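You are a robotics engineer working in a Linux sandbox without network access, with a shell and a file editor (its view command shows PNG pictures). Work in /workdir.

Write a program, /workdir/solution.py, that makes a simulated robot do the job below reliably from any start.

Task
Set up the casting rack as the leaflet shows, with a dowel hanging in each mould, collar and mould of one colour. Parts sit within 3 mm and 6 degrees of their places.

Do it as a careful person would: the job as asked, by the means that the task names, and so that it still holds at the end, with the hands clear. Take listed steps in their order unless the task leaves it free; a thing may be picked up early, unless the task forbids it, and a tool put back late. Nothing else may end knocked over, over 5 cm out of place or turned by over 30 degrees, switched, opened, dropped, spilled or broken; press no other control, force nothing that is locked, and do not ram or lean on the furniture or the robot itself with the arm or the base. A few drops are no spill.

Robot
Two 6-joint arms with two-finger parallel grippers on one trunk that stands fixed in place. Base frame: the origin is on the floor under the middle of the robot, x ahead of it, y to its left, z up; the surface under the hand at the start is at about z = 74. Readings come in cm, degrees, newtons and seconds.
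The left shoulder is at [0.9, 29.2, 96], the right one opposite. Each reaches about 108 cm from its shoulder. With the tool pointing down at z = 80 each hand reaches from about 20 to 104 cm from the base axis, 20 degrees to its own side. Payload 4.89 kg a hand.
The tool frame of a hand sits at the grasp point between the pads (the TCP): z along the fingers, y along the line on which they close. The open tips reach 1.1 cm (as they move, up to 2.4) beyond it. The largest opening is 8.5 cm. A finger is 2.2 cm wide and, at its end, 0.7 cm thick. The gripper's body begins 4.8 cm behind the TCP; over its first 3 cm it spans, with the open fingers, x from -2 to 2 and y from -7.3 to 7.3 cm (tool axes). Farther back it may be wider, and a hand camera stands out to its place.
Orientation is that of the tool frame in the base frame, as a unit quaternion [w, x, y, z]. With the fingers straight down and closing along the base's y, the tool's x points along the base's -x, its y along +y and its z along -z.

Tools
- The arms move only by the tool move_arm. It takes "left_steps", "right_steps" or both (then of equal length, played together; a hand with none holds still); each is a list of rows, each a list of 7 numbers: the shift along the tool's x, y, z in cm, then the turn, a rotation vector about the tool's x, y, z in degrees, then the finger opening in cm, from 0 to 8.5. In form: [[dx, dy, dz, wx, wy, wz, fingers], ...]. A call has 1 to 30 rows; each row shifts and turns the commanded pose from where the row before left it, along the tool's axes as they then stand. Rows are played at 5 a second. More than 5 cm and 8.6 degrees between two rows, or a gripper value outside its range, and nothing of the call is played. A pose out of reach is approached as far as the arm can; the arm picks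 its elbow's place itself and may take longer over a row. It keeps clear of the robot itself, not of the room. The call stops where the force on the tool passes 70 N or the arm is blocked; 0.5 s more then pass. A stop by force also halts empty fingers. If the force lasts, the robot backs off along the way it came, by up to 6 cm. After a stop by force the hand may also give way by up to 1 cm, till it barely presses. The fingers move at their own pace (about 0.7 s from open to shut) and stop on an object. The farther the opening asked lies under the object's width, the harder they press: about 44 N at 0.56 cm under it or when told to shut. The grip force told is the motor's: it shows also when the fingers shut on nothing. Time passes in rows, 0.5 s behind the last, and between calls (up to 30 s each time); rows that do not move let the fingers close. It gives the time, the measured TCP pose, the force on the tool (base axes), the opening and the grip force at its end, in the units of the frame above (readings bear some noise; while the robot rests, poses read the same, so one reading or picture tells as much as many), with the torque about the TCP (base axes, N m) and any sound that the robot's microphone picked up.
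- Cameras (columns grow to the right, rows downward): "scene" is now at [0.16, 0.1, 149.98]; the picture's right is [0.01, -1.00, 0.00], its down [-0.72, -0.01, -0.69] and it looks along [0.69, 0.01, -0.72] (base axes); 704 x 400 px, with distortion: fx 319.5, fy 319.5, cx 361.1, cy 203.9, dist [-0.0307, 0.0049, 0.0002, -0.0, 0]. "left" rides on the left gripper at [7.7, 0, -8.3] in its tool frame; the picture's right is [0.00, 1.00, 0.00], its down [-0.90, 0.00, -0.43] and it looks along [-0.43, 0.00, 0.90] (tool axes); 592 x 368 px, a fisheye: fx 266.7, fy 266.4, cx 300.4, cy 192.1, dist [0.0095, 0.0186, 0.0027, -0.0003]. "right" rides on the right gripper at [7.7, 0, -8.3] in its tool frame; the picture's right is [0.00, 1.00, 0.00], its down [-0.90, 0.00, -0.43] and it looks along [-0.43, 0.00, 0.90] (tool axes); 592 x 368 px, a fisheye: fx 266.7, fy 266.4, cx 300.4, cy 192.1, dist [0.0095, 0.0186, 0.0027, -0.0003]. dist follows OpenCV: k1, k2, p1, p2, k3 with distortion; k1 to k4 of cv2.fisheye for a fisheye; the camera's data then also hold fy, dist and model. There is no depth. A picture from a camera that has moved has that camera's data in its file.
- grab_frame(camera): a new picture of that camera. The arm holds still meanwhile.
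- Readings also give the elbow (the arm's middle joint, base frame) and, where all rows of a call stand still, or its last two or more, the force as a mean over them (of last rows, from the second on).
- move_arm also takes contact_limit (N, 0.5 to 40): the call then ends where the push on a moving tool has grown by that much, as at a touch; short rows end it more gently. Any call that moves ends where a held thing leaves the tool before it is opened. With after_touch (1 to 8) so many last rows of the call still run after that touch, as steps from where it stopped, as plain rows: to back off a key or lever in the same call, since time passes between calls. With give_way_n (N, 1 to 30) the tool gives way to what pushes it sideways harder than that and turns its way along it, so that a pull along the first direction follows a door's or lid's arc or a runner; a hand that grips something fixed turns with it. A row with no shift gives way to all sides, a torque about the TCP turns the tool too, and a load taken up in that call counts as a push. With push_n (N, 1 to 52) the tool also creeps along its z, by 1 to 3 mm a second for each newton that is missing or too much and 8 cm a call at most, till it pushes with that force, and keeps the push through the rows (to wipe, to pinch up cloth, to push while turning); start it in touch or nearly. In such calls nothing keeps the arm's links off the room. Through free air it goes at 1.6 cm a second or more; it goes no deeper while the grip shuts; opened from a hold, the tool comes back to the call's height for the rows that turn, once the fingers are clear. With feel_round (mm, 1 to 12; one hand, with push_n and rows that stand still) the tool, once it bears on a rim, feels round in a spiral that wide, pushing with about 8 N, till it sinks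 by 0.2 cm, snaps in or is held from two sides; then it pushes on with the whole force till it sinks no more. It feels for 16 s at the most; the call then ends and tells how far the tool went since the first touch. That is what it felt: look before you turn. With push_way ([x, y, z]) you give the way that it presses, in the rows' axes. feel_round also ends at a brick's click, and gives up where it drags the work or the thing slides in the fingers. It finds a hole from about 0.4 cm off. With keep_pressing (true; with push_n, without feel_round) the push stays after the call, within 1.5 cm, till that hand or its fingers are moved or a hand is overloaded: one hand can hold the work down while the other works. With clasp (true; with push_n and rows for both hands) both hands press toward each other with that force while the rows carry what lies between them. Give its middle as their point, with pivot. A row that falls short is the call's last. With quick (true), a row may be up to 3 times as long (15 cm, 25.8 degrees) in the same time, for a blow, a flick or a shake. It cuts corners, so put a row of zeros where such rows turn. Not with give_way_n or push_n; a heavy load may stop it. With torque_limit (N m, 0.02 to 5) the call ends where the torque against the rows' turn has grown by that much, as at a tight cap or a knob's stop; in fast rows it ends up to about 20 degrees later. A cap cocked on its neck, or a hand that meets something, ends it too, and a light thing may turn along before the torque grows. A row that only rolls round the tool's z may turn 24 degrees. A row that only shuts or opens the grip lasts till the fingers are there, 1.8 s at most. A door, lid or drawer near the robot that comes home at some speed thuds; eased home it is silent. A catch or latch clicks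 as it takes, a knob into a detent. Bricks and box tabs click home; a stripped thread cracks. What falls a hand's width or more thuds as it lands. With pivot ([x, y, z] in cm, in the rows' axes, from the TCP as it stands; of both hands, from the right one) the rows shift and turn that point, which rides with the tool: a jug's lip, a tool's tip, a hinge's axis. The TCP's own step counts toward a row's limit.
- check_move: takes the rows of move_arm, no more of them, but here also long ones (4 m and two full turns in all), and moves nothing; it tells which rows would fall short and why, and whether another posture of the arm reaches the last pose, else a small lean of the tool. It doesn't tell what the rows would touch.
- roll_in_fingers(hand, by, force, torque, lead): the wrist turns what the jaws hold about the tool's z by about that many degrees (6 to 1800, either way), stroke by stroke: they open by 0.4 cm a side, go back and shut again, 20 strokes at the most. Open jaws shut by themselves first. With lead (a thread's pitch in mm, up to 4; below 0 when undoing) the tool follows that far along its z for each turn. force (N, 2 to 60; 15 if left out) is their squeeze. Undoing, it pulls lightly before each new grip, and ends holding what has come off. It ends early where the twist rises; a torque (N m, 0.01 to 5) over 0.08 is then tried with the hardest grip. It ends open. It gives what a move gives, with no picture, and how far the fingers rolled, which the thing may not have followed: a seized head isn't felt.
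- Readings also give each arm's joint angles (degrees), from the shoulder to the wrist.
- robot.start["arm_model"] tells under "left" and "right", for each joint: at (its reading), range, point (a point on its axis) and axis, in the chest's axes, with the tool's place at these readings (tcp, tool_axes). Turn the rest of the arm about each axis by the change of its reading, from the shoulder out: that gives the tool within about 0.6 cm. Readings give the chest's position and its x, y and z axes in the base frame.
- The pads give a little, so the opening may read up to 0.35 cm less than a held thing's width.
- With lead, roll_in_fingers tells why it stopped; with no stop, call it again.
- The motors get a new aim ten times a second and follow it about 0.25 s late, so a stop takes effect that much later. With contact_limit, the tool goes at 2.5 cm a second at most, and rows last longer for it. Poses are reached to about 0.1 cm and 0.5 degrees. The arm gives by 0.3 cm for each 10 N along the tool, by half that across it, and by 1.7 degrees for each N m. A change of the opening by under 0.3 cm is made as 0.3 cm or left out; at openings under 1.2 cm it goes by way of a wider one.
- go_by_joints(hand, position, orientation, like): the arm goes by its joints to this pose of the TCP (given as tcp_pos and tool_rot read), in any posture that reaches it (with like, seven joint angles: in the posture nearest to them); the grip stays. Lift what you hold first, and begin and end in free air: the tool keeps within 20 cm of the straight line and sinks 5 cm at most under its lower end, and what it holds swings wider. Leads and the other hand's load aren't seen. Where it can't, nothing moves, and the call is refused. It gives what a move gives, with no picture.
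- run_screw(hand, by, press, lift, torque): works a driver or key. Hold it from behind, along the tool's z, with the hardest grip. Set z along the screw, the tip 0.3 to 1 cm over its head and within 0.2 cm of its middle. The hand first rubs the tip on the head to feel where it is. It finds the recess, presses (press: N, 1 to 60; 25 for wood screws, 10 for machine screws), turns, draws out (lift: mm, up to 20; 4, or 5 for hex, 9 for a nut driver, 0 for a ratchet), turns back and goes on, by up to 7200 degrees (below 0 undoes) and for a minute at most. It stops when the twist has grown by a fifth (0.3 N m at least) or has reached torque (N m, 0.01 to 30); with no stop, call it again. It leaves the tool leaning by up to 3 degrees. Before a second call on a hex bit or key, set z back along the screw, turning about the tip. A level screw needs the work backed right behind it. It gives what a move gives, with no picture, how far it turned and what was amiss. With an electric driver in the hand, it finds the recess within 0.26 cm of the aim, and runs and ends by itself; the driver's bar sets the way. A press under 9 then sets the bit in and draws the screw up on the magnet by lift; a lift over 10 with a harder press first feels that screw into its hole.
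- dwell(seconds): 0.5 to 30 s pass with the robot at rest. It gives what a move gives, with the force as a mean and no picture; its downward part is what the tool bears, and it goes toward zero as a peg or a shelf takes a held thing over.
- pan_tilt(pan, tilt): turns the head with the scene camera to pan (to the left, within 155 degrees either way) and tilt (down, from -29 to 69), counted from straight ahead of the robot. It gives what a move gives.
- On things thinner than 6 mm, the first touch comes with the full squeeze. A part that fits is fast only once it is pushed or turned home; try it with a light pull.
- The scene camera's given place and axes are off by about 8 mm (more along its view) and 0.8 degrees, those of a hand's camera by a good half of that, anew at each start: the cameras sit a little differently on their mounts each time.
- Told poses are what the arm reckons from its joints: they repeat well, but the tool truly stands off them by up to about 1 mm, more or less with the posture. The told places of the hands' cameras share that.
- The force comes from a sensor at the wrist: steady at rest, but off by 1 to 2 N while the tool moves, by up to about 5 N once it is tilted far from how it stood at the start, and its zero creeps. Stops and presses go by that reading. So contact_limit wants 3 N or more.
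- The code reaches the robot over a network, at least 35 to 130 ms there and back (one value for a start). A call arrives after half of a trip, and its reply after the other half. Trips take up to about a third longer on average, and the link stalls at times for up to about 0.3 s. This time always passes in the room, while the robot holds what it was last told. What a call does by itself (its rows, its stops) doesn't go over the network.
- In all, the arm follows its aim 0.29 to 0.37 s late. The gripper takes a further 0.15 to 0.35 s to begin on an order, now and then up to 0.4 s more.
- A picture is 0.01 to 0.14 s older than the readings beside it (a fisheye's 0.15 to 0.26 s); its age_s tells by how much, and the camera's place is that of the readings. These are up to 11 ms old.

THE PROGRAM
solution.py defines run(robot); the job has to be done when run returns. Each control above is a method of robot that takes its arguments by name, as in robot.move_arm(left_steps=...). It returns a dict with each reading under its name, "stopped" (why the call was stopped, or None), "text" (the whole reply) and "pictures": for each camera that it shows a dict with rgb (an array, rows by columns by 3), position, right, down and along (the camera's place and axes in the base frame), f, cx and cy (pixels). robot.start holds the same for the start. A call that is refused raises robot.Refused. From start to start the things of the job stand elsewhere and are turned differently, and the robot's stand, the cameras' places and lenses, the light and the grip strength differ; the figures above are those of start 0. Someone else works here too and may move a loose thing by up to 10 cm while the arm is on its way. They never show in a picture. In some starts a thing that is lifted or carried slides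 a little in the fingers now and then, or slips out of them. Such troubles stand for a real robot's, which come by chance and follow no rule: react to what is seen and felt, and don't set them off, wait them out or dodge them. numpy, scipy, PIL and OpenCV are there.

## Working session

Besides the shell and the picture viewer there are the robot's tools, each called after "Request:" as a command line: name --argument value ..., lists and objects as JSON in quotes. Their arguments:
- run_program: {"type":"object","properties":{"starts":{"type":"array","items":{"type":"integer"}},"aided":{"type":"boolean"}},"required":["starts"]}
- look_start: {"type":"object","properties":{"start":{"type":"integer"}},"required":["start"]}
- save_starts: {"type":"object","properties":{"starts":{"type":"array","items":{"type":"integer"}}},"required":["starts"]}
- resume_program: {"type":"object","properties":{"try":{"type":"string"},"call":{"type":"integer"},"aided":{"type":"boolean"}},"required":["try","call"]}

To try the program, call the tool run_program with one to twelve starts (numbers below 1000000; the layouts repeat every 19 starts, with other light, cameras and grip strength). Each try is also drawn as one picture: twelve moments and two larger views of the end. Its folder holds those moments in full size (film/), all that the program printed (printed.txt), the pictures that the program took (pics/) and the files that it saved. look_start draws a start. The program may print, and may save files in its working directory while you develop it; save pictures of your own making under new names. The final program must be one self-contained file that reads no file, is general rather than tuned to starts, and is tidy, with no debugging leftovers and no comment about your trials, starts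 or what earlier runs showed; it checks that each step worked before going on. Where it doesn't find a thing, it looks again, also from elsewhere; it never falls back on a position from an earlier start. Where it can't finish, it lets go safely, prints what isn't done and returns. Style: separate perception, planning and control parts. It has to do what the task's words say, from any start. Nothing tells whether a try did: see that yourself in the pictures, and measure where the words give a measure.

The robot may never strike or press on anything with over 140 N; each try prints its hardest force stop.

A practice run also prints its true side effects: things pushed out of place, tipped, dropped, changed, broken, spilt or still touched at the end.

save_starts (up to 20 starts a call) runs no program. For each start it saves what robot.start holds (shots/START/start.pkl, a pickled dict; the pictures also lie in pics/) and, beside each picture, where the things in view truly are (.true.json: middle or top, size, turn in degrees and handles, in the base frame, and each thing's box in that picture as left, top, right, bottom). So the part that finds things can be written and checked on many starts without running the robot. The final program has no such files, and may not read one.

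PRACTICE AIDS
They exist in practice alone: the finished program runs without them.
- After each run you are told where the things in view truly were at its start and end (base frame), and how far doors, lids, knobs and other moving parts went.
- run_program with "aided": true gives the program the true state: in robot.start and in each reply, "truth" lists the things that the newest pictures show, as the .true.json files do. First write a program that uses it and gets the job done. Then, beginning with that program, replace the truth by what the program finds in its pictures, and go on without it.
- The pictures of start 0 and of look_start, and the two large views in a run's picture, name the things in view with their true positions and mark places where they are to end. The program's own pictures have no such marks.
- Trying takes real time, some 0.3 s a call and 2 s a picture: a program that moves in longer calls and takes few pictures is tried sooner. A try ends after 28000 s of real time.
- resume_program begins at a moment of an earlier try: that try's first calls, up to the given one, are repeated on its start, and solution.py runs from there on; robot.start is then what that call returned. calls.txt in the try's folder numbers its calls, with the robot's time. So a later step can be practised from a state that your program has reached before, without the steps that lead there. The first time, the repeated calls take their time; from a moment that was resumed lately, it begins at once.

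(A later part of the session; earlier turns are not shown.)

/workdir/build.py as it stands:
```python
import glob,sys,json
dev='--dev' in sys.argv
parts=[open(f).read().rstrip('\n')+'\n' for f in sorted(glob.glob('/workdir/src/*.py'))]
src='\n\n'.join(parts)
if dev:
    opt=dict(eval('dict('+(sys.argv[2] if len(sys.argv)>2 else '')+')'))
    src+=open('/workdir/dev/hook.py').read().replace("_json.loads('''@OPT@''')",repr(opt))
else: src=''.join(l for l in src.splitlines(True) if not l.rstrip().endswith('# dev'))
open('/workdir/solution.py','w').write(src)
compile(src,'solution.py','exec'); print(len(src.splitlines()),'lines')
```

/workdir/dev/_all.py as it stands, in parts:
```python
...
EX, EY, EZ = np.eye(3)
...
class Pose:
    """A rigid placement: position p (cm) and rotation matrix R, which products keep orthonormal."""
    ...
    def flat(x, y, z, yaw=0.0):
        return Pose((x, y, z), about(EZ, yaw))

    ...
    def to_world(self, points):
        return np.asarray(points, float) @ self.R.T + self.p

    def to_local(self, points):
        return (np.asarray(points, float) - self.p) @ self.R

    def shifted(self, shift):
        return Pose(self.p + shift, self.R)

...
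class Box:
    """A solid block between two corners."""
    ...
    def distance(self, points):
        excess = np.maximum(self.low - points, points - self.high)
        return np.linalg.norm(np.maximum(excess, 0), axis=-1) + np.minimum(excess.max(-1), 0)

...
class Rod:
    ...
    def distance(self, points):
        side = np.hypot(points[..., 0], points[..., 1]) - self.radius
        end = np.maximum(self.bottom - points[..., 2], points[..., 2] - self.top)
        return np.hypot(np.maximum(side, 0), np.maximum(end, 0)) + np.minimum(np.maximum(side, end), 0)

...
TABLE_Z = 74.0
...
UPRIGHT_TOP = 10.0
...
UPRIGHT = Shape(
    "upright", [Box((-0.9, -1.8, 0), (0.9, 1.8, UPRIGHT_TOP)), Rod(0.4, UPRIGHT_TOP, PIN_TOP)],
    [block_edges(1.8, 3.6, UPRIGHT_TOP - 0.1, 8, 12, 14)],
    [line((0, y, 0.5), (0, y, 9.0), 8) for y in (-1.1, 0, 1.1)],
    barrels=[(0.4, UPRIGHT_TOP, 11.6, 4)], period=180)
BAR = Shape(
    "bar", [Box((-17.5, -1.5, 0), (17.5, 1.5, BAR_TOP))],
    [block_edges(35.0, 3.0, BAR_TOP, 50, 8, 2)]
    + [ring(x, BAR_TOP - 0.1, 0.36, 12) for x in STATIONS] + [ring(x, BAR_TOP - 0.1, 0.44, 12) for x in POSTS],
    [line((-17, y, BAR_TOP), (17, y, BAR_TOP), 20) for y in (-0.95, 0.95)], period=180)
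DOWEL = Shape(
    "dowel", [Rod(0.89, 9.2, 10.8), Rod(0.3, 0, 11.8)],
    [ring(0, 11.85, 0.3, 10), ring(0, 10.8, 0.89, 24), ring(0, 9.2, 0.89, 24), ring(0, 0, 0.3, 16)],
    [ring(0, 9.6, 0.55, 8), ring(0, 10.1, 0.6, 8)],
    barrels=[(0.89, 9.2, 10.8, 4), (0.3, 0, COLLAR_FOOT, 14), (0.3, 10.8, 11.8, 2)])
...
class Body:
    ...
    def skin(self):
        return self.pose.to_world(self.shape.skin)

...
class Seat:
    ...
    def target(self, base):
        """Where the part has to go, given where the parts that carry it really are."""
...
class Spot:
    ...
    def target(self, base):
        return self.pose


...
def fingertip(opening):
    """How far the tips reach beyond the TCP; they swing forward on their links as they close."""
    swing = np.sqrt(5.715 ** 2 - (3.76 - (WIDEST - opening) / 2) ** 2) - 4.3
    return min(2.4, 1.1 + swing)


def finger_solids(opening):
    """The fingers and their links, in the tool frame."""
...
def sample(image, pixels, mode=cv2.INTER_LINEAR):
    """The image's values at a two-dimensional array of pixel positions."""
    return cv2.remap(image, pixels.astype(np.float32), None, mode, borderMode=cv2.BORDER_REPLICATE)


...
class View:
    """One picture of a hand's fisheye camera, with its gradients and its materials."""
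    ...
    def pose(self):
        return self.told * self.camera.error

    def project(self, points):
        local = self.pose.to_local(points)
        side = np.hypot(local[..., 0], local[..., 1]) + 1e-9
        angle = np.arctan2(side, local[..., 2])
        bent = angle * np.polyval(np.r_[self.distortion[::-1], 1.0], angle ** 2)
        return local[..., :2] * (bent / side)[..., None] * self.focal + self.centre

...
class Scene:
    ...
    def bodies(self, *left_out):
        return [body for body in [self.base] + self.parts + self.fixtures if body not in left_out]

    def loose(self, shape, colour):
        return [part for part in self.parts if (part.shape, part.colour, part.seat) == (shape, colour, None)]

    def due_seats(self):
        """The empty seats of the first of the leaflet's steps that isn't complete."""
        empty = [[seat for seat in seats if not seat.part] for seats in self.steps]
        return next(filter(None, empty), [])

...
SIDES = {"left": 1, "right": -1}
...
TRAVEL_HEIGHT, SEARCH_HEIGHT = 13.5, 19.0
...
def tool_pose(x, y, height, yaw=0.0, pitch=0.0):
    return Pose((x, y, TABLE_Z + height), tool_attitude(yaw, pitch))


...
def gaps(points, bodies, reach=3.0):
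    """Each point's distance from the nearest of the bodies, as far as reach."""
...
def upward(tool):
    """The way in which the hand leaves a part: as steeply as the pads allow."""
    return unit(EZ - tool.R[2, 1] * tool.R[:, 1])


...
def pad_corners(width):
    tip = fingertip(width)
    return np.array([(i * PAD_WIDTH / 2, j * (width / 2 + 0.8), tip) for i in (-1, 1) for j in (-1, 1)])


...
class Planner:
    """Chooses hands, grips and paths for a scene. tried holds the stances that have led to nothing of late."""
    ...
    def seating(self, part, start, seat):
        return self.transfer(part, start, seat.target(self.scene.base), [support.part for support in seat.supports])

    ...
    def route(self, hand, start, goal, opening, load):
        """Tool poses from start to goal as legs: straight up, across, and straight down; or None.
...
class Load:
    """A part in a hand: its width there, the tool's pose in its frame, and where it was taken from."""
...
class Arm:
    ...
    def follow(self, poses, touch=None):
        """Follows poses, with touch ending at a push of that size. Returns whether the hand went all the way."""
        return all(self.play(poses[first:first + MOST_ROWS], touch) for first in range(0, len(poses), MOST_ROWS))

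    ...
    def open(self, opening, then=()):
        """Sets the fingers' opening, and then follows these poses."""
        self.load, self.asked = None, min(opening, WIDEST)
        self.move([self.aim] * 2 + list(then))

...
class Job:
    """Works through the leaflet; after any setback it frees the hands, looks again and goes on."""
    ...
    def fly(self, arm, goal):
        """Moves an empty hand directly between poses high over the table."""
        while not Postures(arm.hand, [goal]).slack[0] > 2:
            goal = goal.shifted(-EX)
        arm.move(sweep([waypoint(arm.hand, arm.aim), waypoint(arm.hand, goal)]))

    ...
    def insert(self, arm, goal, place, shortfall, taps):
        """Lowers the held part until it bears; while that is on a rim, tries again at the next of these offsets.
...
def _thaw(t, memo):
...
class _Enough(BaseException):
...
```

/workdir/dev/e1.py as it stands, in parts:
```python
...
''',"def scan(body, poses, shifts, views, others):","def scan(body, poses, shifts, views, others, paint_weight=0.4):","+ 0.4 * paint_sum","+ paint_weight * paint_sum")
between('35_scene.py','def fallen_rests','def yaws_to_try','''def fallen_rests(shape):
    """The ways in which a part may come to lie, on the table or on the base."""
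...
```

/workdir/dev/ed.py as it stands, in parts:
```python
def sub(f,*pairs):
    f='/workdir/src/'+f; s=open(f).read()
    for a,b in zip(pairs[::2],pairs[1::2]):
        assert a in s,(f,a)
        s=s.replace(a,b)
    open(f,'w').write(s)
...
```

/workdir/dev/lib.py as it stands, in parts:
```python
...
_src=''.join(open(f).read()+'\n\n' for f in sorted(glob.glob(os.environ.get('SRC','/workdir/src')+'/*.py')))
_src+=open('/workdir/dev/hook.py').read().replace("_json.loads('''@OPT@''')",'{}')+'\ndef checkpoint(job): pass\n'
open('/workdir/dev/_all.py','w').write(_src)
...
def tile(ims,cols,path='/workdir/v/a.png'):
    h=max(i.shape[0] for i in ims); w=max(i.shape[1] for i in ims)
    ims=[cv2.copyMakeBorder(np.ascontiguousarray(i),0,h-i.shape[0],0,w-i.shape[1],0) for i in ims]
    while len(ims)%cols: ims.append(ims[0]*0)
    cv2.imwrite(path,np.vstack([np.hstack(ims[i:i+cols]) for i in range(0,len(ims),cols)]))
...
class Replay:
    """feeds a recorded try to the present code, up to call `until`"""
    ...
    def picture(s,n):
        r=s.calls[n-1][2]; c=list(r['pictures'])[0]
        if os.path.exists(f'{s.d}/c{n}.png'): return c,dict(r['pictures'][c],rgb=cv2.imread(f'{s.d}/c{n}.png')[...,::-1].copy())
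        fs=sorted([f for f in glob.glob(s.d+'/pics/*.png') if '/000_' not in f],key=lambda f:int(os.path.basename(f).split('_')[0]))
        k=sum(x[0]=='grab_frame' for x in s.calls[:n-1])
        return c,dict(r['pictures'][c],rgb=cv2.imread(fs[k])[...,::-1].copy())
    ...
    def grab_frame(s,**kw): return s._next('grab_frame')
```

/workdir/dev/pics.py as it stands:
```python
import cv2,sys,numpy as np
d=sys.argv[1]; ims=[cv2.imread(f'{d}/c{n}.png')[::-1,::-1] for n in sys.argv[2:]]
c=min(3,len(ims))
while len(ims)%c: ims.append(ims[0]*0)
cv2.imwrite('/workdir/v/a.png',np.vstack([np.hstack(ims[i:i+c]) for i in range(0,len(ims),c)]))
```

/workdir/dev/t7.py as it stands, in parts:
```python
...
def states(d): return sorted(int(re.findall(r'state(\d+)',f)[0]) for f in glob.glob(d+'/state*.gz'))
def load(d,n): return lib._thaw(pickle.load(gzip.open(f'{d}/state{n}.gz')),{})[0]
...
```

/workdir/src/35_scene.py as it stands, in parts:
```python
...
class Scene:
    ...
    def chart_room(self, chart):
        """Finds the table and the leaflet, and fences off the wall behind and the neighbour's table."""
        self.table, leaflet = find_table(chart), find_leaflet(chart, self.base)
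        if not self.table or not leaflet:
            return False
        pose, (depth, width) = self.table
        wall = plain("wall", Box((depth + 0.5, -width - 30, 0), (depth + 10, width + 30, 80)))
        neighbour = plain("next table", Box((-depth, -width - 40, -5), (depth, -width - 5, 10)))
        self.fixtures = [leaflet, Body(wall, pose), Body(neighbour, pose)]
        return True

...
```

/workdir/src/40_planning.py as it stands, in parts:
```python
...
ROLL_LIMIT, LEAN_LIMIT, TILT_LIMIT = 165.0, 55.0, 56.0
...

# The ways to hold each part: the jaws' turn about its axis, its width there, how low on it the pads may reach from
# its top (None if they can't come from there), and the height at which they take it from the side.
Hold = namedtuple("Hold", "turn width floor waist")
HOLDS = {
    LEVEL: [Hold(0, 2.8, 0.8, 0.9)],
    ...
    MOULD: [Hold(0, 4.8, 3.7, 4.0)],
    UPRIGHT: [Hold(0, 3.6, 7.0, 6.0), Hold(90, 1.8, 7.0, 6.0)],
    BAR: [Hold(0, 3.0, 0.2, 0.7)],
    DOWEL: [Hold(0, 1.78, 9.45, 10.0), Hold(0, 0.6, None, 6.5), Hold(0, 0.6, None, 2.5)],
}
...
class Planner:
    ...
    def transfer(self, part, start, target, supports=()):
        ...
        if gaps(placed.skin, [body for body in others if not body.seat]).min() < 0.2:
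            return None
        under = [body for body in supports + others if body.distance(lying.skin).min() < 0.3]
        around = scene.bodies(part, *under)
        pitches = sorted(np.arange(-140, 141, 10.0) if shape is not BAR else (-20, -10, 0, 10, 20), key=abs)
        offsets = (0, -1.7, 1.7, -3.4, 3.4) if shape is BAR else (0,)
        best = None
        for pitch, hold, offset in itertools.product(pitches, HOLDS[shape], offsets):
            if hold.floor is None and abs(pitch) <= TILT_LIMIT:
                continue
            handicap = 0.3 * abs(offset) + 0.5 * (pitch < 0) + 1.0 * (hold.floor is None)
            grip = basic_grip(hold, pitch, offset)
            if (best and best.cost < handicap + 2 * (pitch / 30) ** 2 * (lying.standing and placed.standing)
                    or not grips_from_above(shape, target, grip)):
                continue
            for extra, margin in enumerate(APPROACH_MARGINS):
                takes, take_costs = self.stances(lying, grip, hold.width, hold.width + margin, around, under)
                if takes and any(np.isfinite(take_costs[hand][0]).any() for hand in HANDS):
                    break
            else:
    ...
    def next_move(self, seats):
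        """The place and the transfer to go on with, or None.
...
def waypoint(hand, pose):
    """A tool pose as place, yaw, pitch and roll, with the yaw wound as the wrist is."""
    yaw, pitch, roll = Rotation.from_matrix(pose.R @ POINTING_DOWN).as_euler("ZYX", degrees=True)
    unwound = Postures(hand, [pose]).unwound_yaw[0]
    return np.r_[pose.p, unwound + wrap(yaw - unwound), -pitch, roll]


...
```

```bash
cd /workdir; cat > dev/t17.py <<'E'
# map of direct transfers for a standing part over the back of the table: RUN STATE side(+1/-1) [yaw]
from t7 import *
def check(sc,part,seat):
    pl=Planner(sc); t=pl.seating(part,part.pose,seat)
    if not t: return 'XX'
    p=part; tool=p.pose*t.grip
    tips = tool.to_world(pad_corners(t.width))[:, 2].min(); over = p.skin[:, 2].max() + 1.5 - tips
    hover = tool.shifted(max(TABLE_Z + TRAVEL_HEIGHT - tips, over) * upward(tool))
    if not pl.route(t.hand,tool_pose(52,48*SIDES[t.hand],30),hover,t.opening,None): return 'R1'
    ld=Load(p,t.width,t.grip); target=seat.target(sc.base)*Pose.flat(0,0,0,t.twist)
    if not pl.route(t.hand,tool.shifted(upward(tool)),(target*t.grip).shifted((seat.depth+3)*EZ),t.width,ld): return 'R2'
    return ('p' if t.width<1 else ' ')+str(min(9,int(t.cost)))
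if __name__=='__main__':
    d=sys.argv[1]; sc=load(d,int(sys.argv[2])); side=int(sys.argv[3]); seat=sc.due_seats()[-1]
    part=sc.loose(seat.shape,seat.colour)[0]; T=sc.table[0]; L=sc.fixtures[0]
    for o in list(sc.parts):
        if o is not part and not o.seat and o.shape not in(DOWEL,BAR): sc.parts.remove(o)
    print(part,'table',T.p.round(),'leaflet',L.pose.p.round())
    rng=np.random.default_rng(0); t0=time.time()
    ys=[20,23.5,25,26.5,28,30,34,42]
    print('     ',' '.join('%4.1f'%y for y in ys))
    for x in (24.5,23,21,18,15,12,9,6,3):
        row=[]
        for y in ys:
            part.pose=Pose.flat(T.p[0]+x,L.pose.p[1]+side*y,TABLE_Z,rng.random()*180)
            g=gaps(part.skin,sc.bodies(part)).min()
            row.append('..' if g<1.0 or sc.clutter.distance(part.skin).min()<0.5 else check(sc,part,seat))
        print('%5.1f'%(T.p[0]+x),' '.join('%4s'%r for r in row),flush=True)
    print(round(time.time()-t0),'s')
E
(python3 dev/t17.py runs/020_start30 147 1; python3 dev/t17.py runs/020_start30 36 1 ) > /tmp/a.txt & (python3 dev/t17.py runs/020_start30 99 -1; python3 dev/t17.py runs/020_start30 26 -1) > /tmp/b.txt; wait; cat /tmp/a.txt /tmp/b.txt
```

```text
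upright table [72. -4. 74.] leaflet [80. -4. 74.]
      20.0 23.5 25.0 26.5 28.0 30.0 34.0 42.0
 96.2   ..   ..   XX   XX   XX    5   ..   ..
 94.8   ..   ..   XX   XX    3    1    5    4
 92.8   ..   XX   XX   XX   XX    1    0    0
 89.8   ..   XX    2    2    0    0    0    0
 86.8   ..   ..    1    2    0    0    0    0
 83.8   ..   ..    0    0    0    0    0    0
 80.8   ..   ..   ..   ..   ..   ..   ..    0
 77.8   ..   ..   ..   ..   ..   ..   ..    0
 74.8   ..   ..   ..   ..   ..   ..   ..    0
4 s
jacket table [72. -4. 74.] leaflet [80. -4. 74.]
      20.0 23.5 25.0 26.5 28.0 30.0 34.0 42.0
 96.2   ..   ..   ..   ..   ..   ..   ..   ..
 94.8   ..   ..    9    8    3    0    0    0
 92.8   ..   ..    5    4    2    0    0    0
 89.8   ..   ..    1    1    0    0    0    0
 86.8   ..   ..    1    1    0    0    0    0
 83.8   ..   ..    1    0    0    0    0    0
 80.8   ..   ..   ..   ..   ..   ..   ..    0
 77.8   ..   ..   ..   ..   ..   ..   ..    0
 74.8   ..   ..   ..   ..   ..   ..   ..    0
5 s
teal mould table [72. -4. 74.] leaflet [80. -4. 74.]
      20.0 23.5 25.0 26.5 28.0 30.0 34.0 42.0
 96.2   ..   ..   ..   ..   ..   ..   ..   ..
 94.8   ..   ..   XX    9    4    0    1    1
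 92.8   ..   ..    5    5    2    0    0    0
 89.8   ..   ..    1    1    0    0    0    0
 86.8   ..   ..    2    1    1    0    0   ..
 83.8   ..   ..    4    2   ..   ..   ..   ..
 80.8   ..   ..   ..   ..   ..   ..   ..   ..
 77.8   ..   ..   ..   ..   ..   ..   ..   ..
 74.8    0    0   ..   ..   ..   ..   ..    0
5 s
spirit level table [72. -4. 74.] leaflet [80. -4. 74.]
      20.0 23.5 25.0 26.5 28.0 30.0 34.0 42.0
 96.2   ..   ..   XX   XX    6    3    3    4
 94.8   ..   ..   XX    9    3    1    1    1
 92.8   ..   XX    4    3    2    0    0    0
 89.8   ..    3    1    1    0    0    0    0
 86.8   ..    4    2    2    1    1    2   ..
 83.8   ..   XX    9   XX    9   ..   ..   ..
 80.8   ..   XX   ..   ..   ..   ..   ..   ..
 77.8   ..    8   ..   ..   ..   ..   ..   ..
 74.8    0    1   ..   ..   ..   ..   ..    0
12 s
```

```bash
cd /workdir; cat dev/r.py | head -40; cat > dev/t18.py <<'E'
from t7 import *
ims=[]
for d,ns in (('runs/020_start30',(143,147,9)),('runs/020_start29',(9,)),('runs/020_start31',(9,)),('runs/013_start27',(9,))):
    st=lib._thaw(pickle.load(gzip.open(f'{d}/state{states(d)[0]}.gz')),{}); sc=st[0]; rp=Replay(d)
    for n in ns:
        c,p=rp.picture(n); v=View(p,st[1+(c=='right')][0],8.5)
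        im=cv2.resize(np.clip(v.image[...,::-1]*1.5,0,255).astype(np.uint8),None,fx=2,fy=2,interpolation=cv2.INTER_CUBIC)
        T,(dp,w)=sc.table
        for k,col in ((0,(0,0,255)),(3,(0,255,0)),(6,(255,0,0))):
            P=T.to_world([(dp+k,y,-74) for y in np.arange(40,200,6)])
            for u in v.project(P): cv2.circle(im,tuple((u*2+.5).round().astype(int).tolist()),1,col,-1)
        im=im[::-1,::-1]; ims.append(im[150:,:600])
tile(ims,3)
E
rm -f v/a.png; python3 dev/t18.py
```

```text
# replay a try up to a call; shows overlays of the evidence() calls made on the listed pictures
from lib import *
import lib
def replay(d,until,show=(),quiet=True):
    R=Replay(d,until); seen={}
    ev0=lib.evidence; V0=lib.View
    class V(V0):
        def __init__(s,*a): V0.__init__(s,*a); s.n=R.n; views[R.n]=s if (R.n in show or not show) else None
    views={}
    lib.View=V
    def evs(body,vs,others):
        e=ev0(body,vs,others)
        if len(vs)==1 and vs[0].n in show: seen.setdefault(vs[0].n,[]).append((body.at(body.pose),[o.at(o.pose) for o in others],e))
        return e
    lib.evidence=evs
    if quiet: lib.log=lambda *a:None
    job=Job(R)
    try: job.do()
    except (End,GiveUp,Setback) as e: print('end',R.n,repr(e))
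    lib.evidence=ev0; lib.View=V0
    return job,views,seen
if __name__=='__main__':
    d=sys.argv[1]; show=[int(x) for x in sys.argv[2:]]
    job,views,seen=replay(d,max(show),show); ims=[]
    for n in show:
        bs={}
        for b,o,e in seen.get(n,[]):
            print(n,b,np.round(e,2),b.pose.p.round(2),round(b.pose.tilt,1)); bs.setdefault((b.shape,b.colour),(b,o))
        v=views[n]; im=overlay(v,[],sc=1.25)
        for b,o in bs.values():
            x=overlay(v,[b],sc=1.25,others=o); m=(x!=overlay(v,[],sc=1.25)).any(-1); im[m]=x[m]
        ims.append(im)
    tile(ims,2)
```

View /workdir/v/a.png

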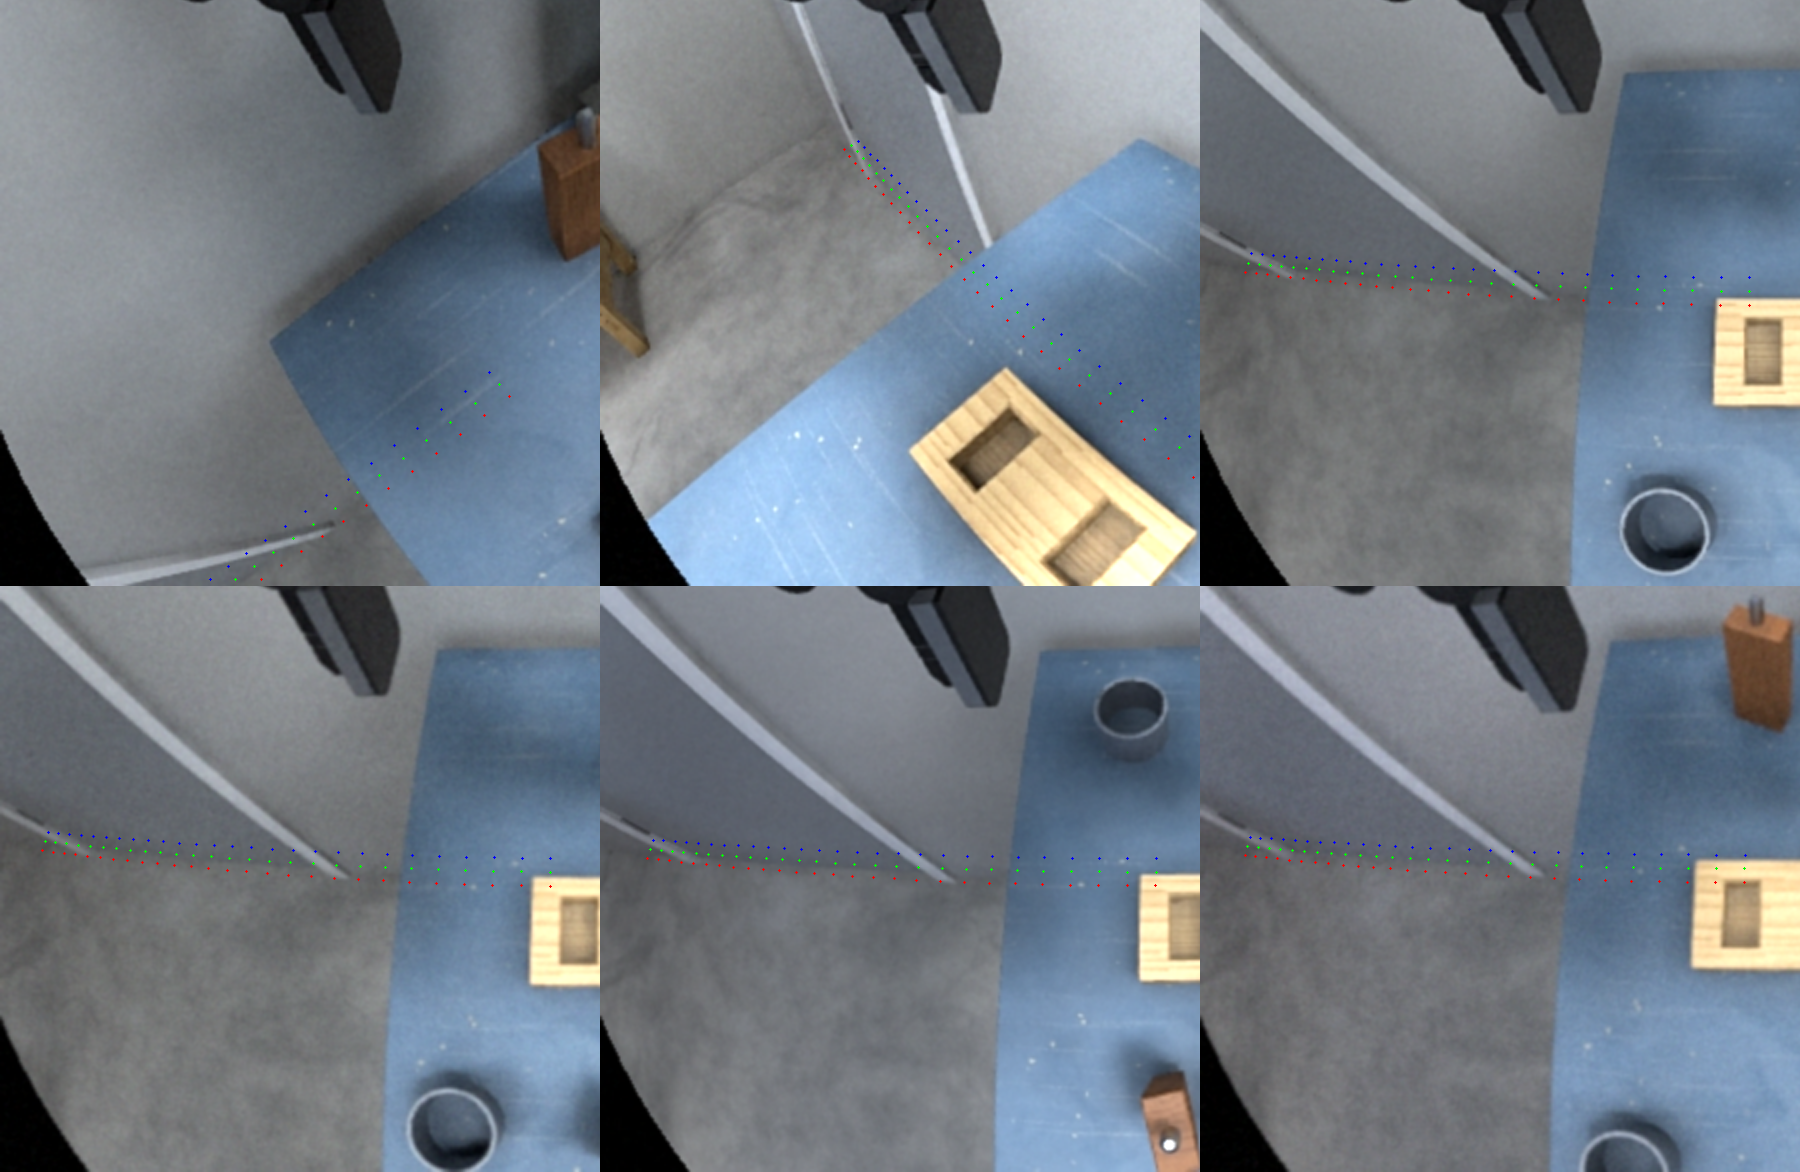

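```bash
cd /workdir; cat > /tmp/e.py <<'E'
import sys; sys.path.insert(0,'/workdir/dev')
from ed import *
sub('35_scene.py','Box((depth + 0.5, -width - 30, 0)','Box((depth + 1.0, -width - 30, 0)')
sub('40_planning.py',
'''# The ways to hold each part: the jaws' turn about its axis, its width there, how low on it the pads may reach from
# its top (None if they can't come from there), and the height at which they take it from the side.
Hold = namedtuple("Hold", "turn width floor waist")
''','''# The ways to hold each part: the jaws' turn about its axis, its width there, how low on it the pads may reach from
# its top, the height at which they take it from the side (either is None if they can't), and what speaks against it.
Hold = namedtuple("Hold", "turn width floor waist handicap", defaults=[0.0])
''',
'''    UPRIGHT: [Hold(0, 3.6, 7.0, 6.0), Hold(90, 1.8, 7.0, 6.0)],
''','''    UPRIGHT: [Hold(0, 3.6, 7.0, 6.0), Hold(90, 1.8, 7.0, 6.0)]
    + [Hold(angle, 0.8, UPRIGHT_TOP + 0.25, None, 4.0) for angle in range(0, 180, 15)],
''',
'Hold(0, 0.6, None, 6.5), Hold(0, 0.6, None, 2.5)]','Hold(0, 0.6, None, 6.5, 1.0), Hold(0, 0.6, None, 2.5, 1.0)]',
'''            if hold.floor is None and abs(pitch) <= TILT_LIMIT:
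                continue
            handicap = 0.3 * abs(offset) + 0.5 * (pitch < 0) + 1.0 * (hold.floor is None)
''','''            if (hold.floor if abs(pitch) <= TILT_LIMIT else hold.waist) is None:
                continue
            handicap = 0.3 * abs(offset) + 0.5 * (pitch < 0) + hold.handicap
''')
E
python3 /tmp/e.py; python3 dev/t17.py runs/020_start30 147 1;  python3 dev/t17.py runs/020_start29 133 1; python3 - <<'E'
import sys; sys.path.insert(0,'/workdir/dev')
from t7 import *
sc=load('runs/020_start30',140); pl=Planner(sc); s,t=pl.next_move(sc.due_seats()); print(t.cost,t.width,t.opening,waypoint(t.hand,t.part.pose*t.grip).round(1),t.shortfall, waypoint(t.hand,s.target(sc.base)*Pose.flat(0,0,0,t.twist)*t.grip).round(1))
E
```

```text
upright table [72. -4. 74.] leaflet [80. -4. 74.]
      20.0 23.5 25.0 26.5 28.0 30.0 34.0 42.0
 96.2   ..   ..   XX   p9   p8    5   ..   ..
 94.8   ..   ..   p9   p9    3    1   p5    4
 92.8   ..   p9   p7   p6   p5    1    0    0
 89.8   ..   p6    2    2    0    0    0    0
 86.8   ..   ..    1    2    0    0    0    0
 83.8   ..   ..    0    0    0    0    0    0
 80.8   ..   ..   ..   ..   ..   ..   ..    0
 77.8   ..   ..   ..   ..   ..   ..   ..    0
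 74.8   ..   ..   ..   ..   ..   ..   ..    0
19 s
upright table [77.  1. 74.] leaflet [82.  2. 74.]
      20.0 23.5 25.0 26.5 28.0 30.0 34.0 42.0
101.2   ..   ..   XX   XX   p9    5   ..   ..
 99.8   ..   ..   p9   p9    4    3   p5    4
 97.8   ..   ..   p9   p8   p6   p5    1    1
 94.8   ..   ..   p7   p6    1    1    0    0
 91.8   ..   ..    2    5    1    1    0    0
 88.8   ..   ..    1    3    1    0    0    0
 85.8   ..   ..   ..   ..   ..   ..   ..    0
 82.8   ..   ..   ..   ..   ..   ..   ..    0
 79.8   ..   ..   ..   ..   ..   ..   ..    0
19 s
6.112384077996386 0.8 2.8 [ 91.4  23.8  86.9 -55.3  20.    0. ] 1.7763568394002505e-15 [67.1 13.8 87.6 43.4 20.  -0. ]
```

```bash
cd /workdir; cp runs/020_start30/state140.gz st/30_state140.gz; python3 build.py --dev "state='/workdir/st/30_state140.gz'"; grep -n "^ *14[0-1]" runs/020_start30/calls.txt | cut -c1-200
```

```text
2234 lines
140:140 383.4 s grab_frame
141:141 393.3 s move_arm
```

Request:
resume_program --try "020_start30" --call 140

```text
start 30: the program ran to its end; ended at 623 s after 78 calls; force stops 0; side effects: none; picture: runs/021_start30/film.png
truly, at the start (base frame, cm): casting rack base middle [67.0, -3.9, 75.1], turned -92.0 degrees; round spirit level middle [57.6, -45.9, 74.9], turned 82.0 degrees; mould jacket middle [46.9, 1.3, 75.7], turned 140.0 degrees; silicone mould middle [47.4, -35.2, 76.4], turned 40.0 degrees; collared dowel middle [80.0, -40.1, 80.4], turned 106.0 degrees; mould jacket middle [65.4, 35.4, 75.7], turned 44.0 degrees; silicone mould middle [56.0, -27.5, 76.4], turned -40.0 degrees; collared dowel middle [81.3, -44.0, 80.4], turned 106.0 degrees; mould jacket middle [53.0, 26.8, 75.7], turned 95.0 degrees; silicone mould middle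 [57.9, -39.0, 76.4], turned 45.0 degrees; collared dowel middle [77.8, -31.9, 80.4], turned 106.0 degrees; mould jacket middle [63.9, 21.8, 75.7], turned -94.0 degrees; silicone mould middle [66.1, -40.4, 76.4], turned -100.0 degrees; collared dowel middle [78.7, -36.0, 80.4], turned 106.0 degrees; rack upright middle [57.5, 20.5, 80.0], turned 107.0 degrees; rack upright middle [91.6, 23.4, 80.0], turned 169.0 degrees
truly, at the end (base frame, cm): casting rack base middle [67.0, -3.9, 75.1], turned -92.0 degrees; round spirit level middle [66.4, -21.8, 76.5], turned 112.0 degrees; mould jacket middle [66.7, -11.8, 77.0], turned 140.0 degrees; silicone mould middle [67.4, 8.6, 77.7], turned 85.0 degrees; collared dowel middle [77.7, -14.6, 74.7], turned 168.0 degrees; mould jacket middle [67.0, -4.9, 77.0], turned 14.0 degrees; silicone mould middle [67.2, 1.7, 77.7], turned -10.0 degrees; collared dowel middle [67.1, 1.8, 83.0], turned 136.0 degrees; mould jacket middle [67.1, 1.8, 77.0], turned 66.0 degrees; silicone mould middle [67.0, -5.0, 77.7], turned 75.0 degrees; collared dowel middle [66.9, -4.9, 83.0], turned 121.0 degrees; mould jacket middle [67.4, 8.6, 77.0], turned -78.0 degrees; silicone mould middle [66.7, -11.8, 77.7], turned -66.0 degrees; collared dowel middle [66.7, -11.8, 83.0], turned 139.0 degrees; rack upright middle [66.5, -17.2, 80.7], turned 88.0 degrees; rack upright middle [67.5, 14.2, 80.7], turned -92.0 degrees
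 the fingers.
[37]    merit purple dowel 1.24
[37]   find [('purple dowel', array([ 77.7, -14.6,  74.8]), 88)] []
[37] yellow dowel False right 0.0 1.78 [ 81. -44.  86. -15.   0.  -1.] 0.0
[39]    seen [-0.09  0.03  0.  ] e0.95 p0.91 n70
[41]    seen [-0.09  0.02  0.  ] e0.89 p0.91 n71
[42]    grip 1.78 1.81 [ 0.2 -0.2  0.1]
[45]    band -2.0 0.28
[45]    scores [0.92 0.87 0.83 0.91]
[45]    band -0.3 0.28
[45]    held [ 0.28 -0.11  0.01 -0.71 -1.17 -0.  ] e0.86 p0.56 n70
[45]    rack [ 0.04 -0.    0.  ] 0.03 e0.97 p0.98 n173
[45]    support [0.02 0.01 0.  ] e0.98 p0.99 n223
[45]    error [0.36 0.14 0.13]
[47]    lowered 0 0 -0.11 [-0.1 -0.1  4.6]
[49]    rack [-0.02  0.03  0.  ] -0.0 e0.97 p0.98 n185
[49]    support [-0.03 -0.02  0.  ] e0.98 p0.99 n207
[49]    verify [ 0.04 -0.11  0.  ] e0.92 p0.85 n58
[49] pink dowel False right 0.3 1.78 [ 78. -32.  86. -60.   0.  -2.] 0.0
[51]    seen [0.03 0.1  0.  ] e0.96 p0.91 n71
[53]    seen [-0.05 -0.02  0.  ] e0.92 p0.91 n70
[54]    grip 1.78 1.72 [-0.3  0.   0.1]
[56]    band -1.7 0.28
[56]    scores [0.98 0.94 0.89 0.91]
[56]    band -0.4 0.28
[56]    held [ 0.1  -0.28  0.   -1.61 -0.31 -0.01] e0.90 p0.91 n67
[56]    rack [ 0.01 -0.05  0.  ] -0.05 e0.96 p0.98 n168
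[56]    support [ 0.02 -0.02  0.  ] e0.82 p0.99 n204
[56]    error [0.11 0.27 0.2 ]
[58]    lowered 0 0 -0.02 [0.1 0.1 0.9]
[60]    rack [0.01 0.01 0.  ] -0.01 e0.98 p0.98 n159
[60]    support [-0.    0.03  0.  ] e0.98 p0.98 n135
[60]    verify [ 0.03 -0.01  0.  ] e0.87 p0.85 n58
[60] teal dowel False right 0.0 1.78 [ 79. -36.  86. -15.   1.   1.] 0.0
[62]    seen [ 0.01 -0.09  0.  ] e0.86 p0.85 n70
[64]    seen [0.02 0.05 0.  ] e0.84 p0.91 n70
[65]    grip 1.78 1.81 [-0.1  0.5  0.2]
[67]    band -0.4 0.3
[67]    scores [0.96 0.92 0.89 0.86]
[67]    band -0.4 0.31
[67]    held [ 0.09  0.04 -0.    0.01 -0.38  0.  ] e0.89 p0.91 n67
[67]    rack [-0.02 -0.    0.  ] 0.06 e0.97 p0.98 n185
[67]    support [-0.02  0.01  0.  ] e0.97 p0.99 n193
[67]    error [0.21 0.09 0.09]
[69]    lowered 0 0 -0.04 [-0.5  0.2  0.7]
[71]    rack [-0.    0.03  0.  ] -0.01 e0.97 p0.98 n186
[71]    support [-0.02 -0.    0.  ] e0.98 p0.99 n174
[71]    verify [ 0.05 -0.04 -0.  ] e0.90 p0.85 n58
Looking again: no way was found to bring the purple dowel to its place.
[77]    merit purple dowel 1.3
[77]   find [('purple dowel', array([ 77.7, -14.6,  74.7]), 88)] []
Stopped: no way was found to bring the purple dowel to its place.
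Not done: purple dowel.
real time 391 cpu 43 calls 78
```

```bash
cd /workdir; bash dev/q.sh runs/021_start30; head -60 runs/021_start30/printed.txt; rm -f v/a.png; python3 dev/pics.py runs/021_start30 33 35 37 73 75 77; ls runs/021_start30
```

```text
== runs/021_start30
[1] upright left 6.1 0.8 [91 24 87 -55 20 0] L-0.07
[15] bar right 0.3 3.0 [56 -5 78 88 -0 0] L-0.03
[25] purple dowel right 0.2 1.78 [80 -40 86 -60 -1 1] STOP31 right stopped in row 21 (right hand): the held thing left the tool; t
Looking again: the purple dowel slipped out of the fingers.
[37] find [('purple dowel', array([77.7, -14.6, 74.8]), 88)] []
[37] yellow dowel right 0.0 1.78 [81 -44 86 -15 0 -1] held45 [0.28 -0.11 0.01 -0.71 -1.17 -0.] e0.86 L-0.11
[49] pink dowel right 0.3 1.78 [78 -32 86 -60 0 -2] held56 [0.1 -0.28 0. -1.61 -0.31 -0.01] e0.90 L-0.02
[60] teal dowel right 0.0 1.78 [79 -36 86 -15 1 1] L-0.04
Looking again: no way was found to bring the purple dowel to its place.
[77] find [('purple dowel', array([77.7, -14.6, 74.7]), 88)] []
Stopped: no way was found to bring the purple dowel to its place.

Not done: purple dowel.

real time 391 cpu 43 calls 78

[1] upright False left 6.1 0.8 [ 91.  24.  87. -55.  20.   0.] 0.0
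[3]    seen [-0.02  0.01  0.  ] e0.85 p0.98 n106
[5]    seen [ 0.06 -0.1   0.  ] e0.80 p0.98 n94
[7]    grip 0.8 0.76 [0.2 1.  0.1]
[9]    scores [0.94 0.94 0.91 0.91]
[9]    held [-0.05  0.01 -0.   -0.19  0.11 -0.09] e0.87 p0.98 n78
[9]    rack [-0.03 -0.    0.  ] -0.1 e0.97 p0.97 n100
[9]    error [0.06 0.05 4.02]
[11]    scores [0.94 0.9  0.92 0.92]
[11]    held [-0.02  0.02 -0.    0.01  0.02 -0.02] e0.85 p0.98 n78
[11]    rack [-0.01 -0.02  0.  ] 0.02 e0.95 p0.97 n85
[11]    error [0.09 0.04 0.05]
[12]    lowered 0 0 -0.07 [-0.2  0.2 -0.1]
[14]    rack [-0.   -0.01  0.  ] -0.06 e0.97 p0.97 n85
[14]    verify [-0.01  0.06  0.  ] e0.84 p0.98 n80
[15] bar False right 0.3 3.0 [56. -5. 78. 88. -0.  0.] 0.0
[17]    seen [0.01 0.03 0.  ] e0.97 p0.99 n158
[19]    seen [-0.06  0.02  0.  ] e0.94 p0.98 n106
[20]    grip 3.0 3.0 [-0.2 -0.2  1. ]
[22]    scores [1.02 0.97 0.94 0.94]
[22]    held [-0.01  0.04 -0.    0.01 -0.13 -0.02] e0.95 p0.98 n94
[22]    rack [0.05 0.   0.  ] 0.09 e0.96 p0.50 n86
[22]    support None None
[22]    support None None
[22]    error [0.08 0.01 0.12]
[23]    lowered 0 0 -0.03 [-0.1 -0.3  0.9]
[25]    rack [-0.02  0.01  0.  ] 0.03 e0.97 p0.97 n135
[25]    support None None
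[25]    support None None
[25]    verify [ 0.01 -0.02  0.  ] e0.96 p0.99 n138
[25] purple dowel False right 0.2 1.78 [ 80. -40.  86. -60.  -1.   1.] 0.0
[27]    seen [-0.03  0.01  0.  ] e0.88 p0.91 n70
[29]    seen [-0.03  0.04 -0.  ] e0.91 p0.91 n71
[30]    grip 1.78 1.76 [-0.2  0.3  0.4]
[31]    stop right stopped in row 21 (right hand): the held thing left the tool; the commanded pose is now the measured one [ 0.2  0.  -0.4] [  6.1  -23.64  -0.18]
Looking again: the purple dowel slipped out of the fingers.
[37]    merit purple dowel 1.24
[37]   find [('purple dowel', array([ 77.7, -14.6,  74.8]), 88)] []
[37] yellow dowel False right 0.0 1.78 [ 81. -44.  86. -15.   0.  -1.] 0.0
[39]    seen [-0.09  0.03  0.  ] e0.95 p0.91 n70
[41]    seen [-0.09  0.02  0.  ] e0.89 p0.91 n71
[42]    grip 1.78 1.81 [ 0.2 -0.2  0.1]
[45]    band -2.0 0.28
[45]    scores [0.92 0.87 0.83 0.91]
[45]    band -0.3 0.28
[45]    held [ 0.28 -0.11  0.01 -0.71 -1.17 -0.  ] e0.86 p0.56 n70
[45]    rack [ 0.04 -0.    0.  ] 0.03 e0.97 p0.98 n173
[45]    support [0.02 0.01 0.  ] e0.98 p0.99 n223
[45]    error [0.36 0.14 0.13]
[47]    lowered 0 0 -0.11 [-0.1 -0.1  4.6]
[49]    rack [-0.02  0.03  0.  ] -0.0 e0.97 p0.98 n185
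[49]    support [-0.03 -0.02  0.  ] e0.98 p0.99 n207
[49]    verify [ 0.04 -0.11  0.  ] e0.92 p0.85 n58
[49] pink dowel False right 0.3 1.78 [ 78. -32.  86. -60.   0.  -2.] 0.0
[51]    seen [0.03 0.1  0.  ] e0.96 p0.91 n71
[53]    seen [-0.05 -0.02  0.  ] e0.92 p0.91 n70
[54]    grip 1.78 1.72 [-0.3  0.   0.1]
[56]    band -1.7 0.28
[56]    scores [0.98 0.94 0.89 0.91]
[56]    band -0.4 0.28
c11.png
c14.png
c17.png
c19.png
c22.png
c25.png
c27.png
c29.png
c3.png
c33.png
c35.png
c37.png
c39.png
c41.png
c45.png
c49.png
c5.png
c51.png
c53.png
c56.png
c60.png
c62.png
c64.png
c67.png
c71.png
c73.png
c75.png
c77.png
c9.png
calls.pkl
calls.txt
film
film.png
pics
printed.txt
solution.py
state0.gz
state14.gz
state25.gz
state37.gz
state49.gz
state60.gz
state71.gz
state77.gz
```

View /workdir/v/a.png

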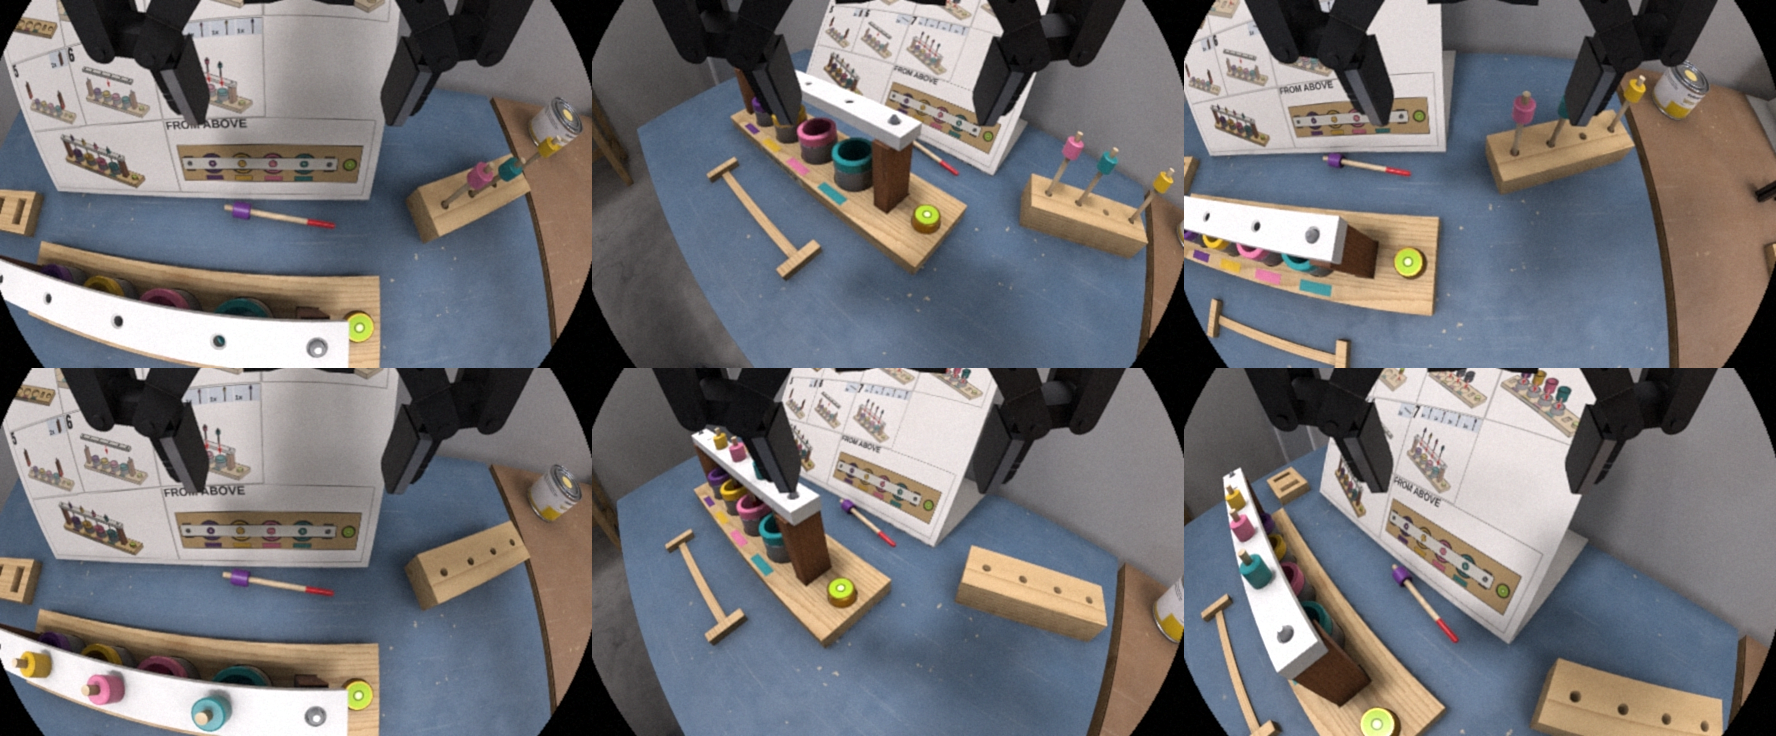

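```bash
cd /workdir; cat > /tmp/probe.py <<'E'
def _probe(self):
    right,left=self.arms['right'],self.arms['left']
    self.fly(left,tool_pose(52,48,36))
    self.fly(right,tool_pose(48,-8,48))
    right.robot.pan_tilt(pan=-9,tilt=22)
    for o in (8.5,6.0,3.8,1.6,0.0):
        right.open(o); right.follow([right.aim]*2)
        right.robot.grab_frame(camera='scene')
    self.fly(right,tool_pose(48,-8,48,80))
    right.robot.grab_frame(camera='scene')
    raise _Enough()
Job.do=_probe
E
python3 build.py --dev "exec=open('/tmp/probe.py').read()"
```

```text
2234 lines
```

Request:
run_program --starts '[0]'

```text
start 0: the program ran to its end; ended at 27 s after 20 calls; force stops 0; side effects: none; picture: runs/022_start0/film.png
truly, at the start (base frame, cm): casting rack base middle [75.8, -8.8, 75.1], turned -89.0 degrees; round spirit level middle [69.4, -34.6, 74.9], turned 159.0 degrees; mould jacket middle [71.7, 20.9, 75.7], turned 26.0 degrees; silicone mould middle [79.3, -38.8, 76.4], turned -175.0 degrees; collared dowel middle [94.2, -37.8, 80.4], turned 77.0 degrees; mould jacket middle [62.6, 33.1, 75.7], turned -4.0 degrees; silicone mould middle [65.4, -27.7, 76.4], turned -34.0 degrees; collared dowel middle [93.5, -41.7, 80.4], turned 77.0 degrees; mould jacket middle [58.7, 14.6, 75.7], turned 39.0 degrees; silicone mould middle [69.9, -43.9, 76.4], turned 109.0 degrees; collared dowel middle [96.2, -29.5, 80.4], turned 77.0 degrees; mould jacket middle [62.9, 23.3, 75.7], turned 38.0 degrees; silicone mould middle [57.8, -11.9, 76.4], turned 102.0 degrees; collared dowel middle [95.0, -33.5, 80.4], turned 77.0 degrees; rack upright middle [83.4, 16.0, 80.0], turned -98.0 degrees; rack upright middle [75.5, 14.7, 80.0], turned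 -77.0 degrees
truly, at the end (base frame, cm): casting rack base middle [75.8, -8.8, 75.1], turned -89.0 degrees; round spirit level middle [69.4, -34.6, 74.9], turned 159.0 degrees; mould jacket middle [71.7, 20.9, 75.7], turned 26.0 degrees; silicone mould middle [79.3, -38.8, 76.4], turned -175.0 degrees; collared dowel middle [94.2, -37.8, 80.4], turned 77.0 degrees; mould jacket middle [62.6, 33.1, 75.7], turned -4.0 degrees; silicone mould middle [65.4, -27.7, 76.4], turned -34.0 degrees; collared dowel middle [93.5, -41.7, 80.4], turned 77.0 degrees; mould jacket middle [58.7, 14.6, 75.7], turned 39.0 degrees; silicone mould middle [69.9, -43.9, 76.4], turned 109.0 degrees; collared dowel middle [96.2, -29.5, 80.4], turned 77.0 degrees; mould jacket middle [62.9, 23.3, 75.7], turned 38.0 degrees; silicone mould middle [57.8, -11.9, 76.4], turned 102.0 degrees; collared dowel middle [95.0, -33.5, 80.4], turned 77.0 degrees; rack upright middle [83.4, 16.0, 80.0], turned -98.0 degrees; rack upright middle [75.5, 14.7, 80.0], turned -77.0 degrees
Stopped: enough
real time 33 cpu 1 calls 20
```

```bash
cd /workdir; cat > dev/t19.py <<'E'
from lib import *
rp=Replay('runs/022_start0'); ims=[]
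def outline(o):
    tip,inner=fingertip(o),o/2; th=np.radians(45.8*(1-o/8.5)-6.7); D=np.array([3.06,-8.36])+3.17*np.array([np.cos(th),np.sin(th)])
    return [(inner,tip),(inner+.8,tip),(inner+1.45,tip-1.2),(inner+1.45,tip-3.7),(inner+3.1,tip-4.7),D+(.65,.3),D+(.5,-.6),(3.75,-9.5)]
for n,c in enumerate(rp.calls,1):
    if c[0]!='grab_frame': continue
    _,p=rp.picture(n); r=c[2]; w,x,y,z=r['right_tool_rot']; T=Pose(r['right_tcp_pos'],Rotation.from_quat([x,y,z,w]).as_matrix()); o=r['right_grip_width']
    C=Pose(p['position'],np.stack([p['right'],p['down'],p['along']],1)); K=np.array([[p['f'],0,p['cx']],[0,p['fy'],p['cy']],[0,0,1]])
    # rectify onto the jaw plane x=+1.0
    S=25; ys,zs=np.meshgrid(np.arange(-10,10,1/S),np.arange(-15,4,1/S))
    last=n==len(rp.calls)
    P=T.to_world(np.stack([ys if last else 0*ys+.7,0*ys if last else ys,zs],-1)).reshape(-1,3)
    u=cv2.projectPoints(C.to_local(P),np.zeros(3),np.zeros(3),K,np.array(p['dist'],float))[0].reshape(*ys.shape,2)
    im=np.ascontiguousarray((255*(sample(p['rgb'],u,cv2.INTER_CUBIC)/255.)**.7).astype(np.uint8)[...,::-1])
    if not last:
      for s in (-1,1):
        q=np.array([((s*a+10)*S,(b+15)*S) for a,b in outline(min(max(o,0),8.5))]).round().astype(np.int32); cv2.polylines(im,[q],False,(0,255,0),1)
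      for b in finger_solids(min(max(o,0),8.5))[3::4]: cv2.rectangle(im,(int((b.low[1]+10)*S),int((b.low[2]+15)*S)),(int((b.high[1]+10)*S),int((b.high[2]+15)*S)),(0,0,255),1)
    ims.append(im); print(n,o)
tile(ims,3)
E
rm -f v/a.png; python3 dev/t19.py
```

```text
Traceback (most recent call last):
  File "/workdir/dev/t19.py", line 8, in <module>
    _,p=rp.picture(n); r=c[2]; w,x,y,z=r['right_tool_rot']; T=Pose(r['right_tcp_pos'],Rotation.from_quat([x,y,z,w]).as_matrix()); o=r['right_grip_width']
                                       ~^^^^^^^^^^^^^^^^^^
KeyError: 'right_tool_rot'
```

View /workdir/v/a.png

```text
The path /workdir/v/a.png does not exist. Please provide a valid path.
```

```bash
cd /workdir; sed -i "s/r=c\[2\]; w,x/r=rp.calls[n-2][2]; w,x/" dev/t19.py; python3 dev/t19.py
```

```text
6 8.52
9 6.04
12 3.84
15 1.63
18 0.0
20 0.0
```

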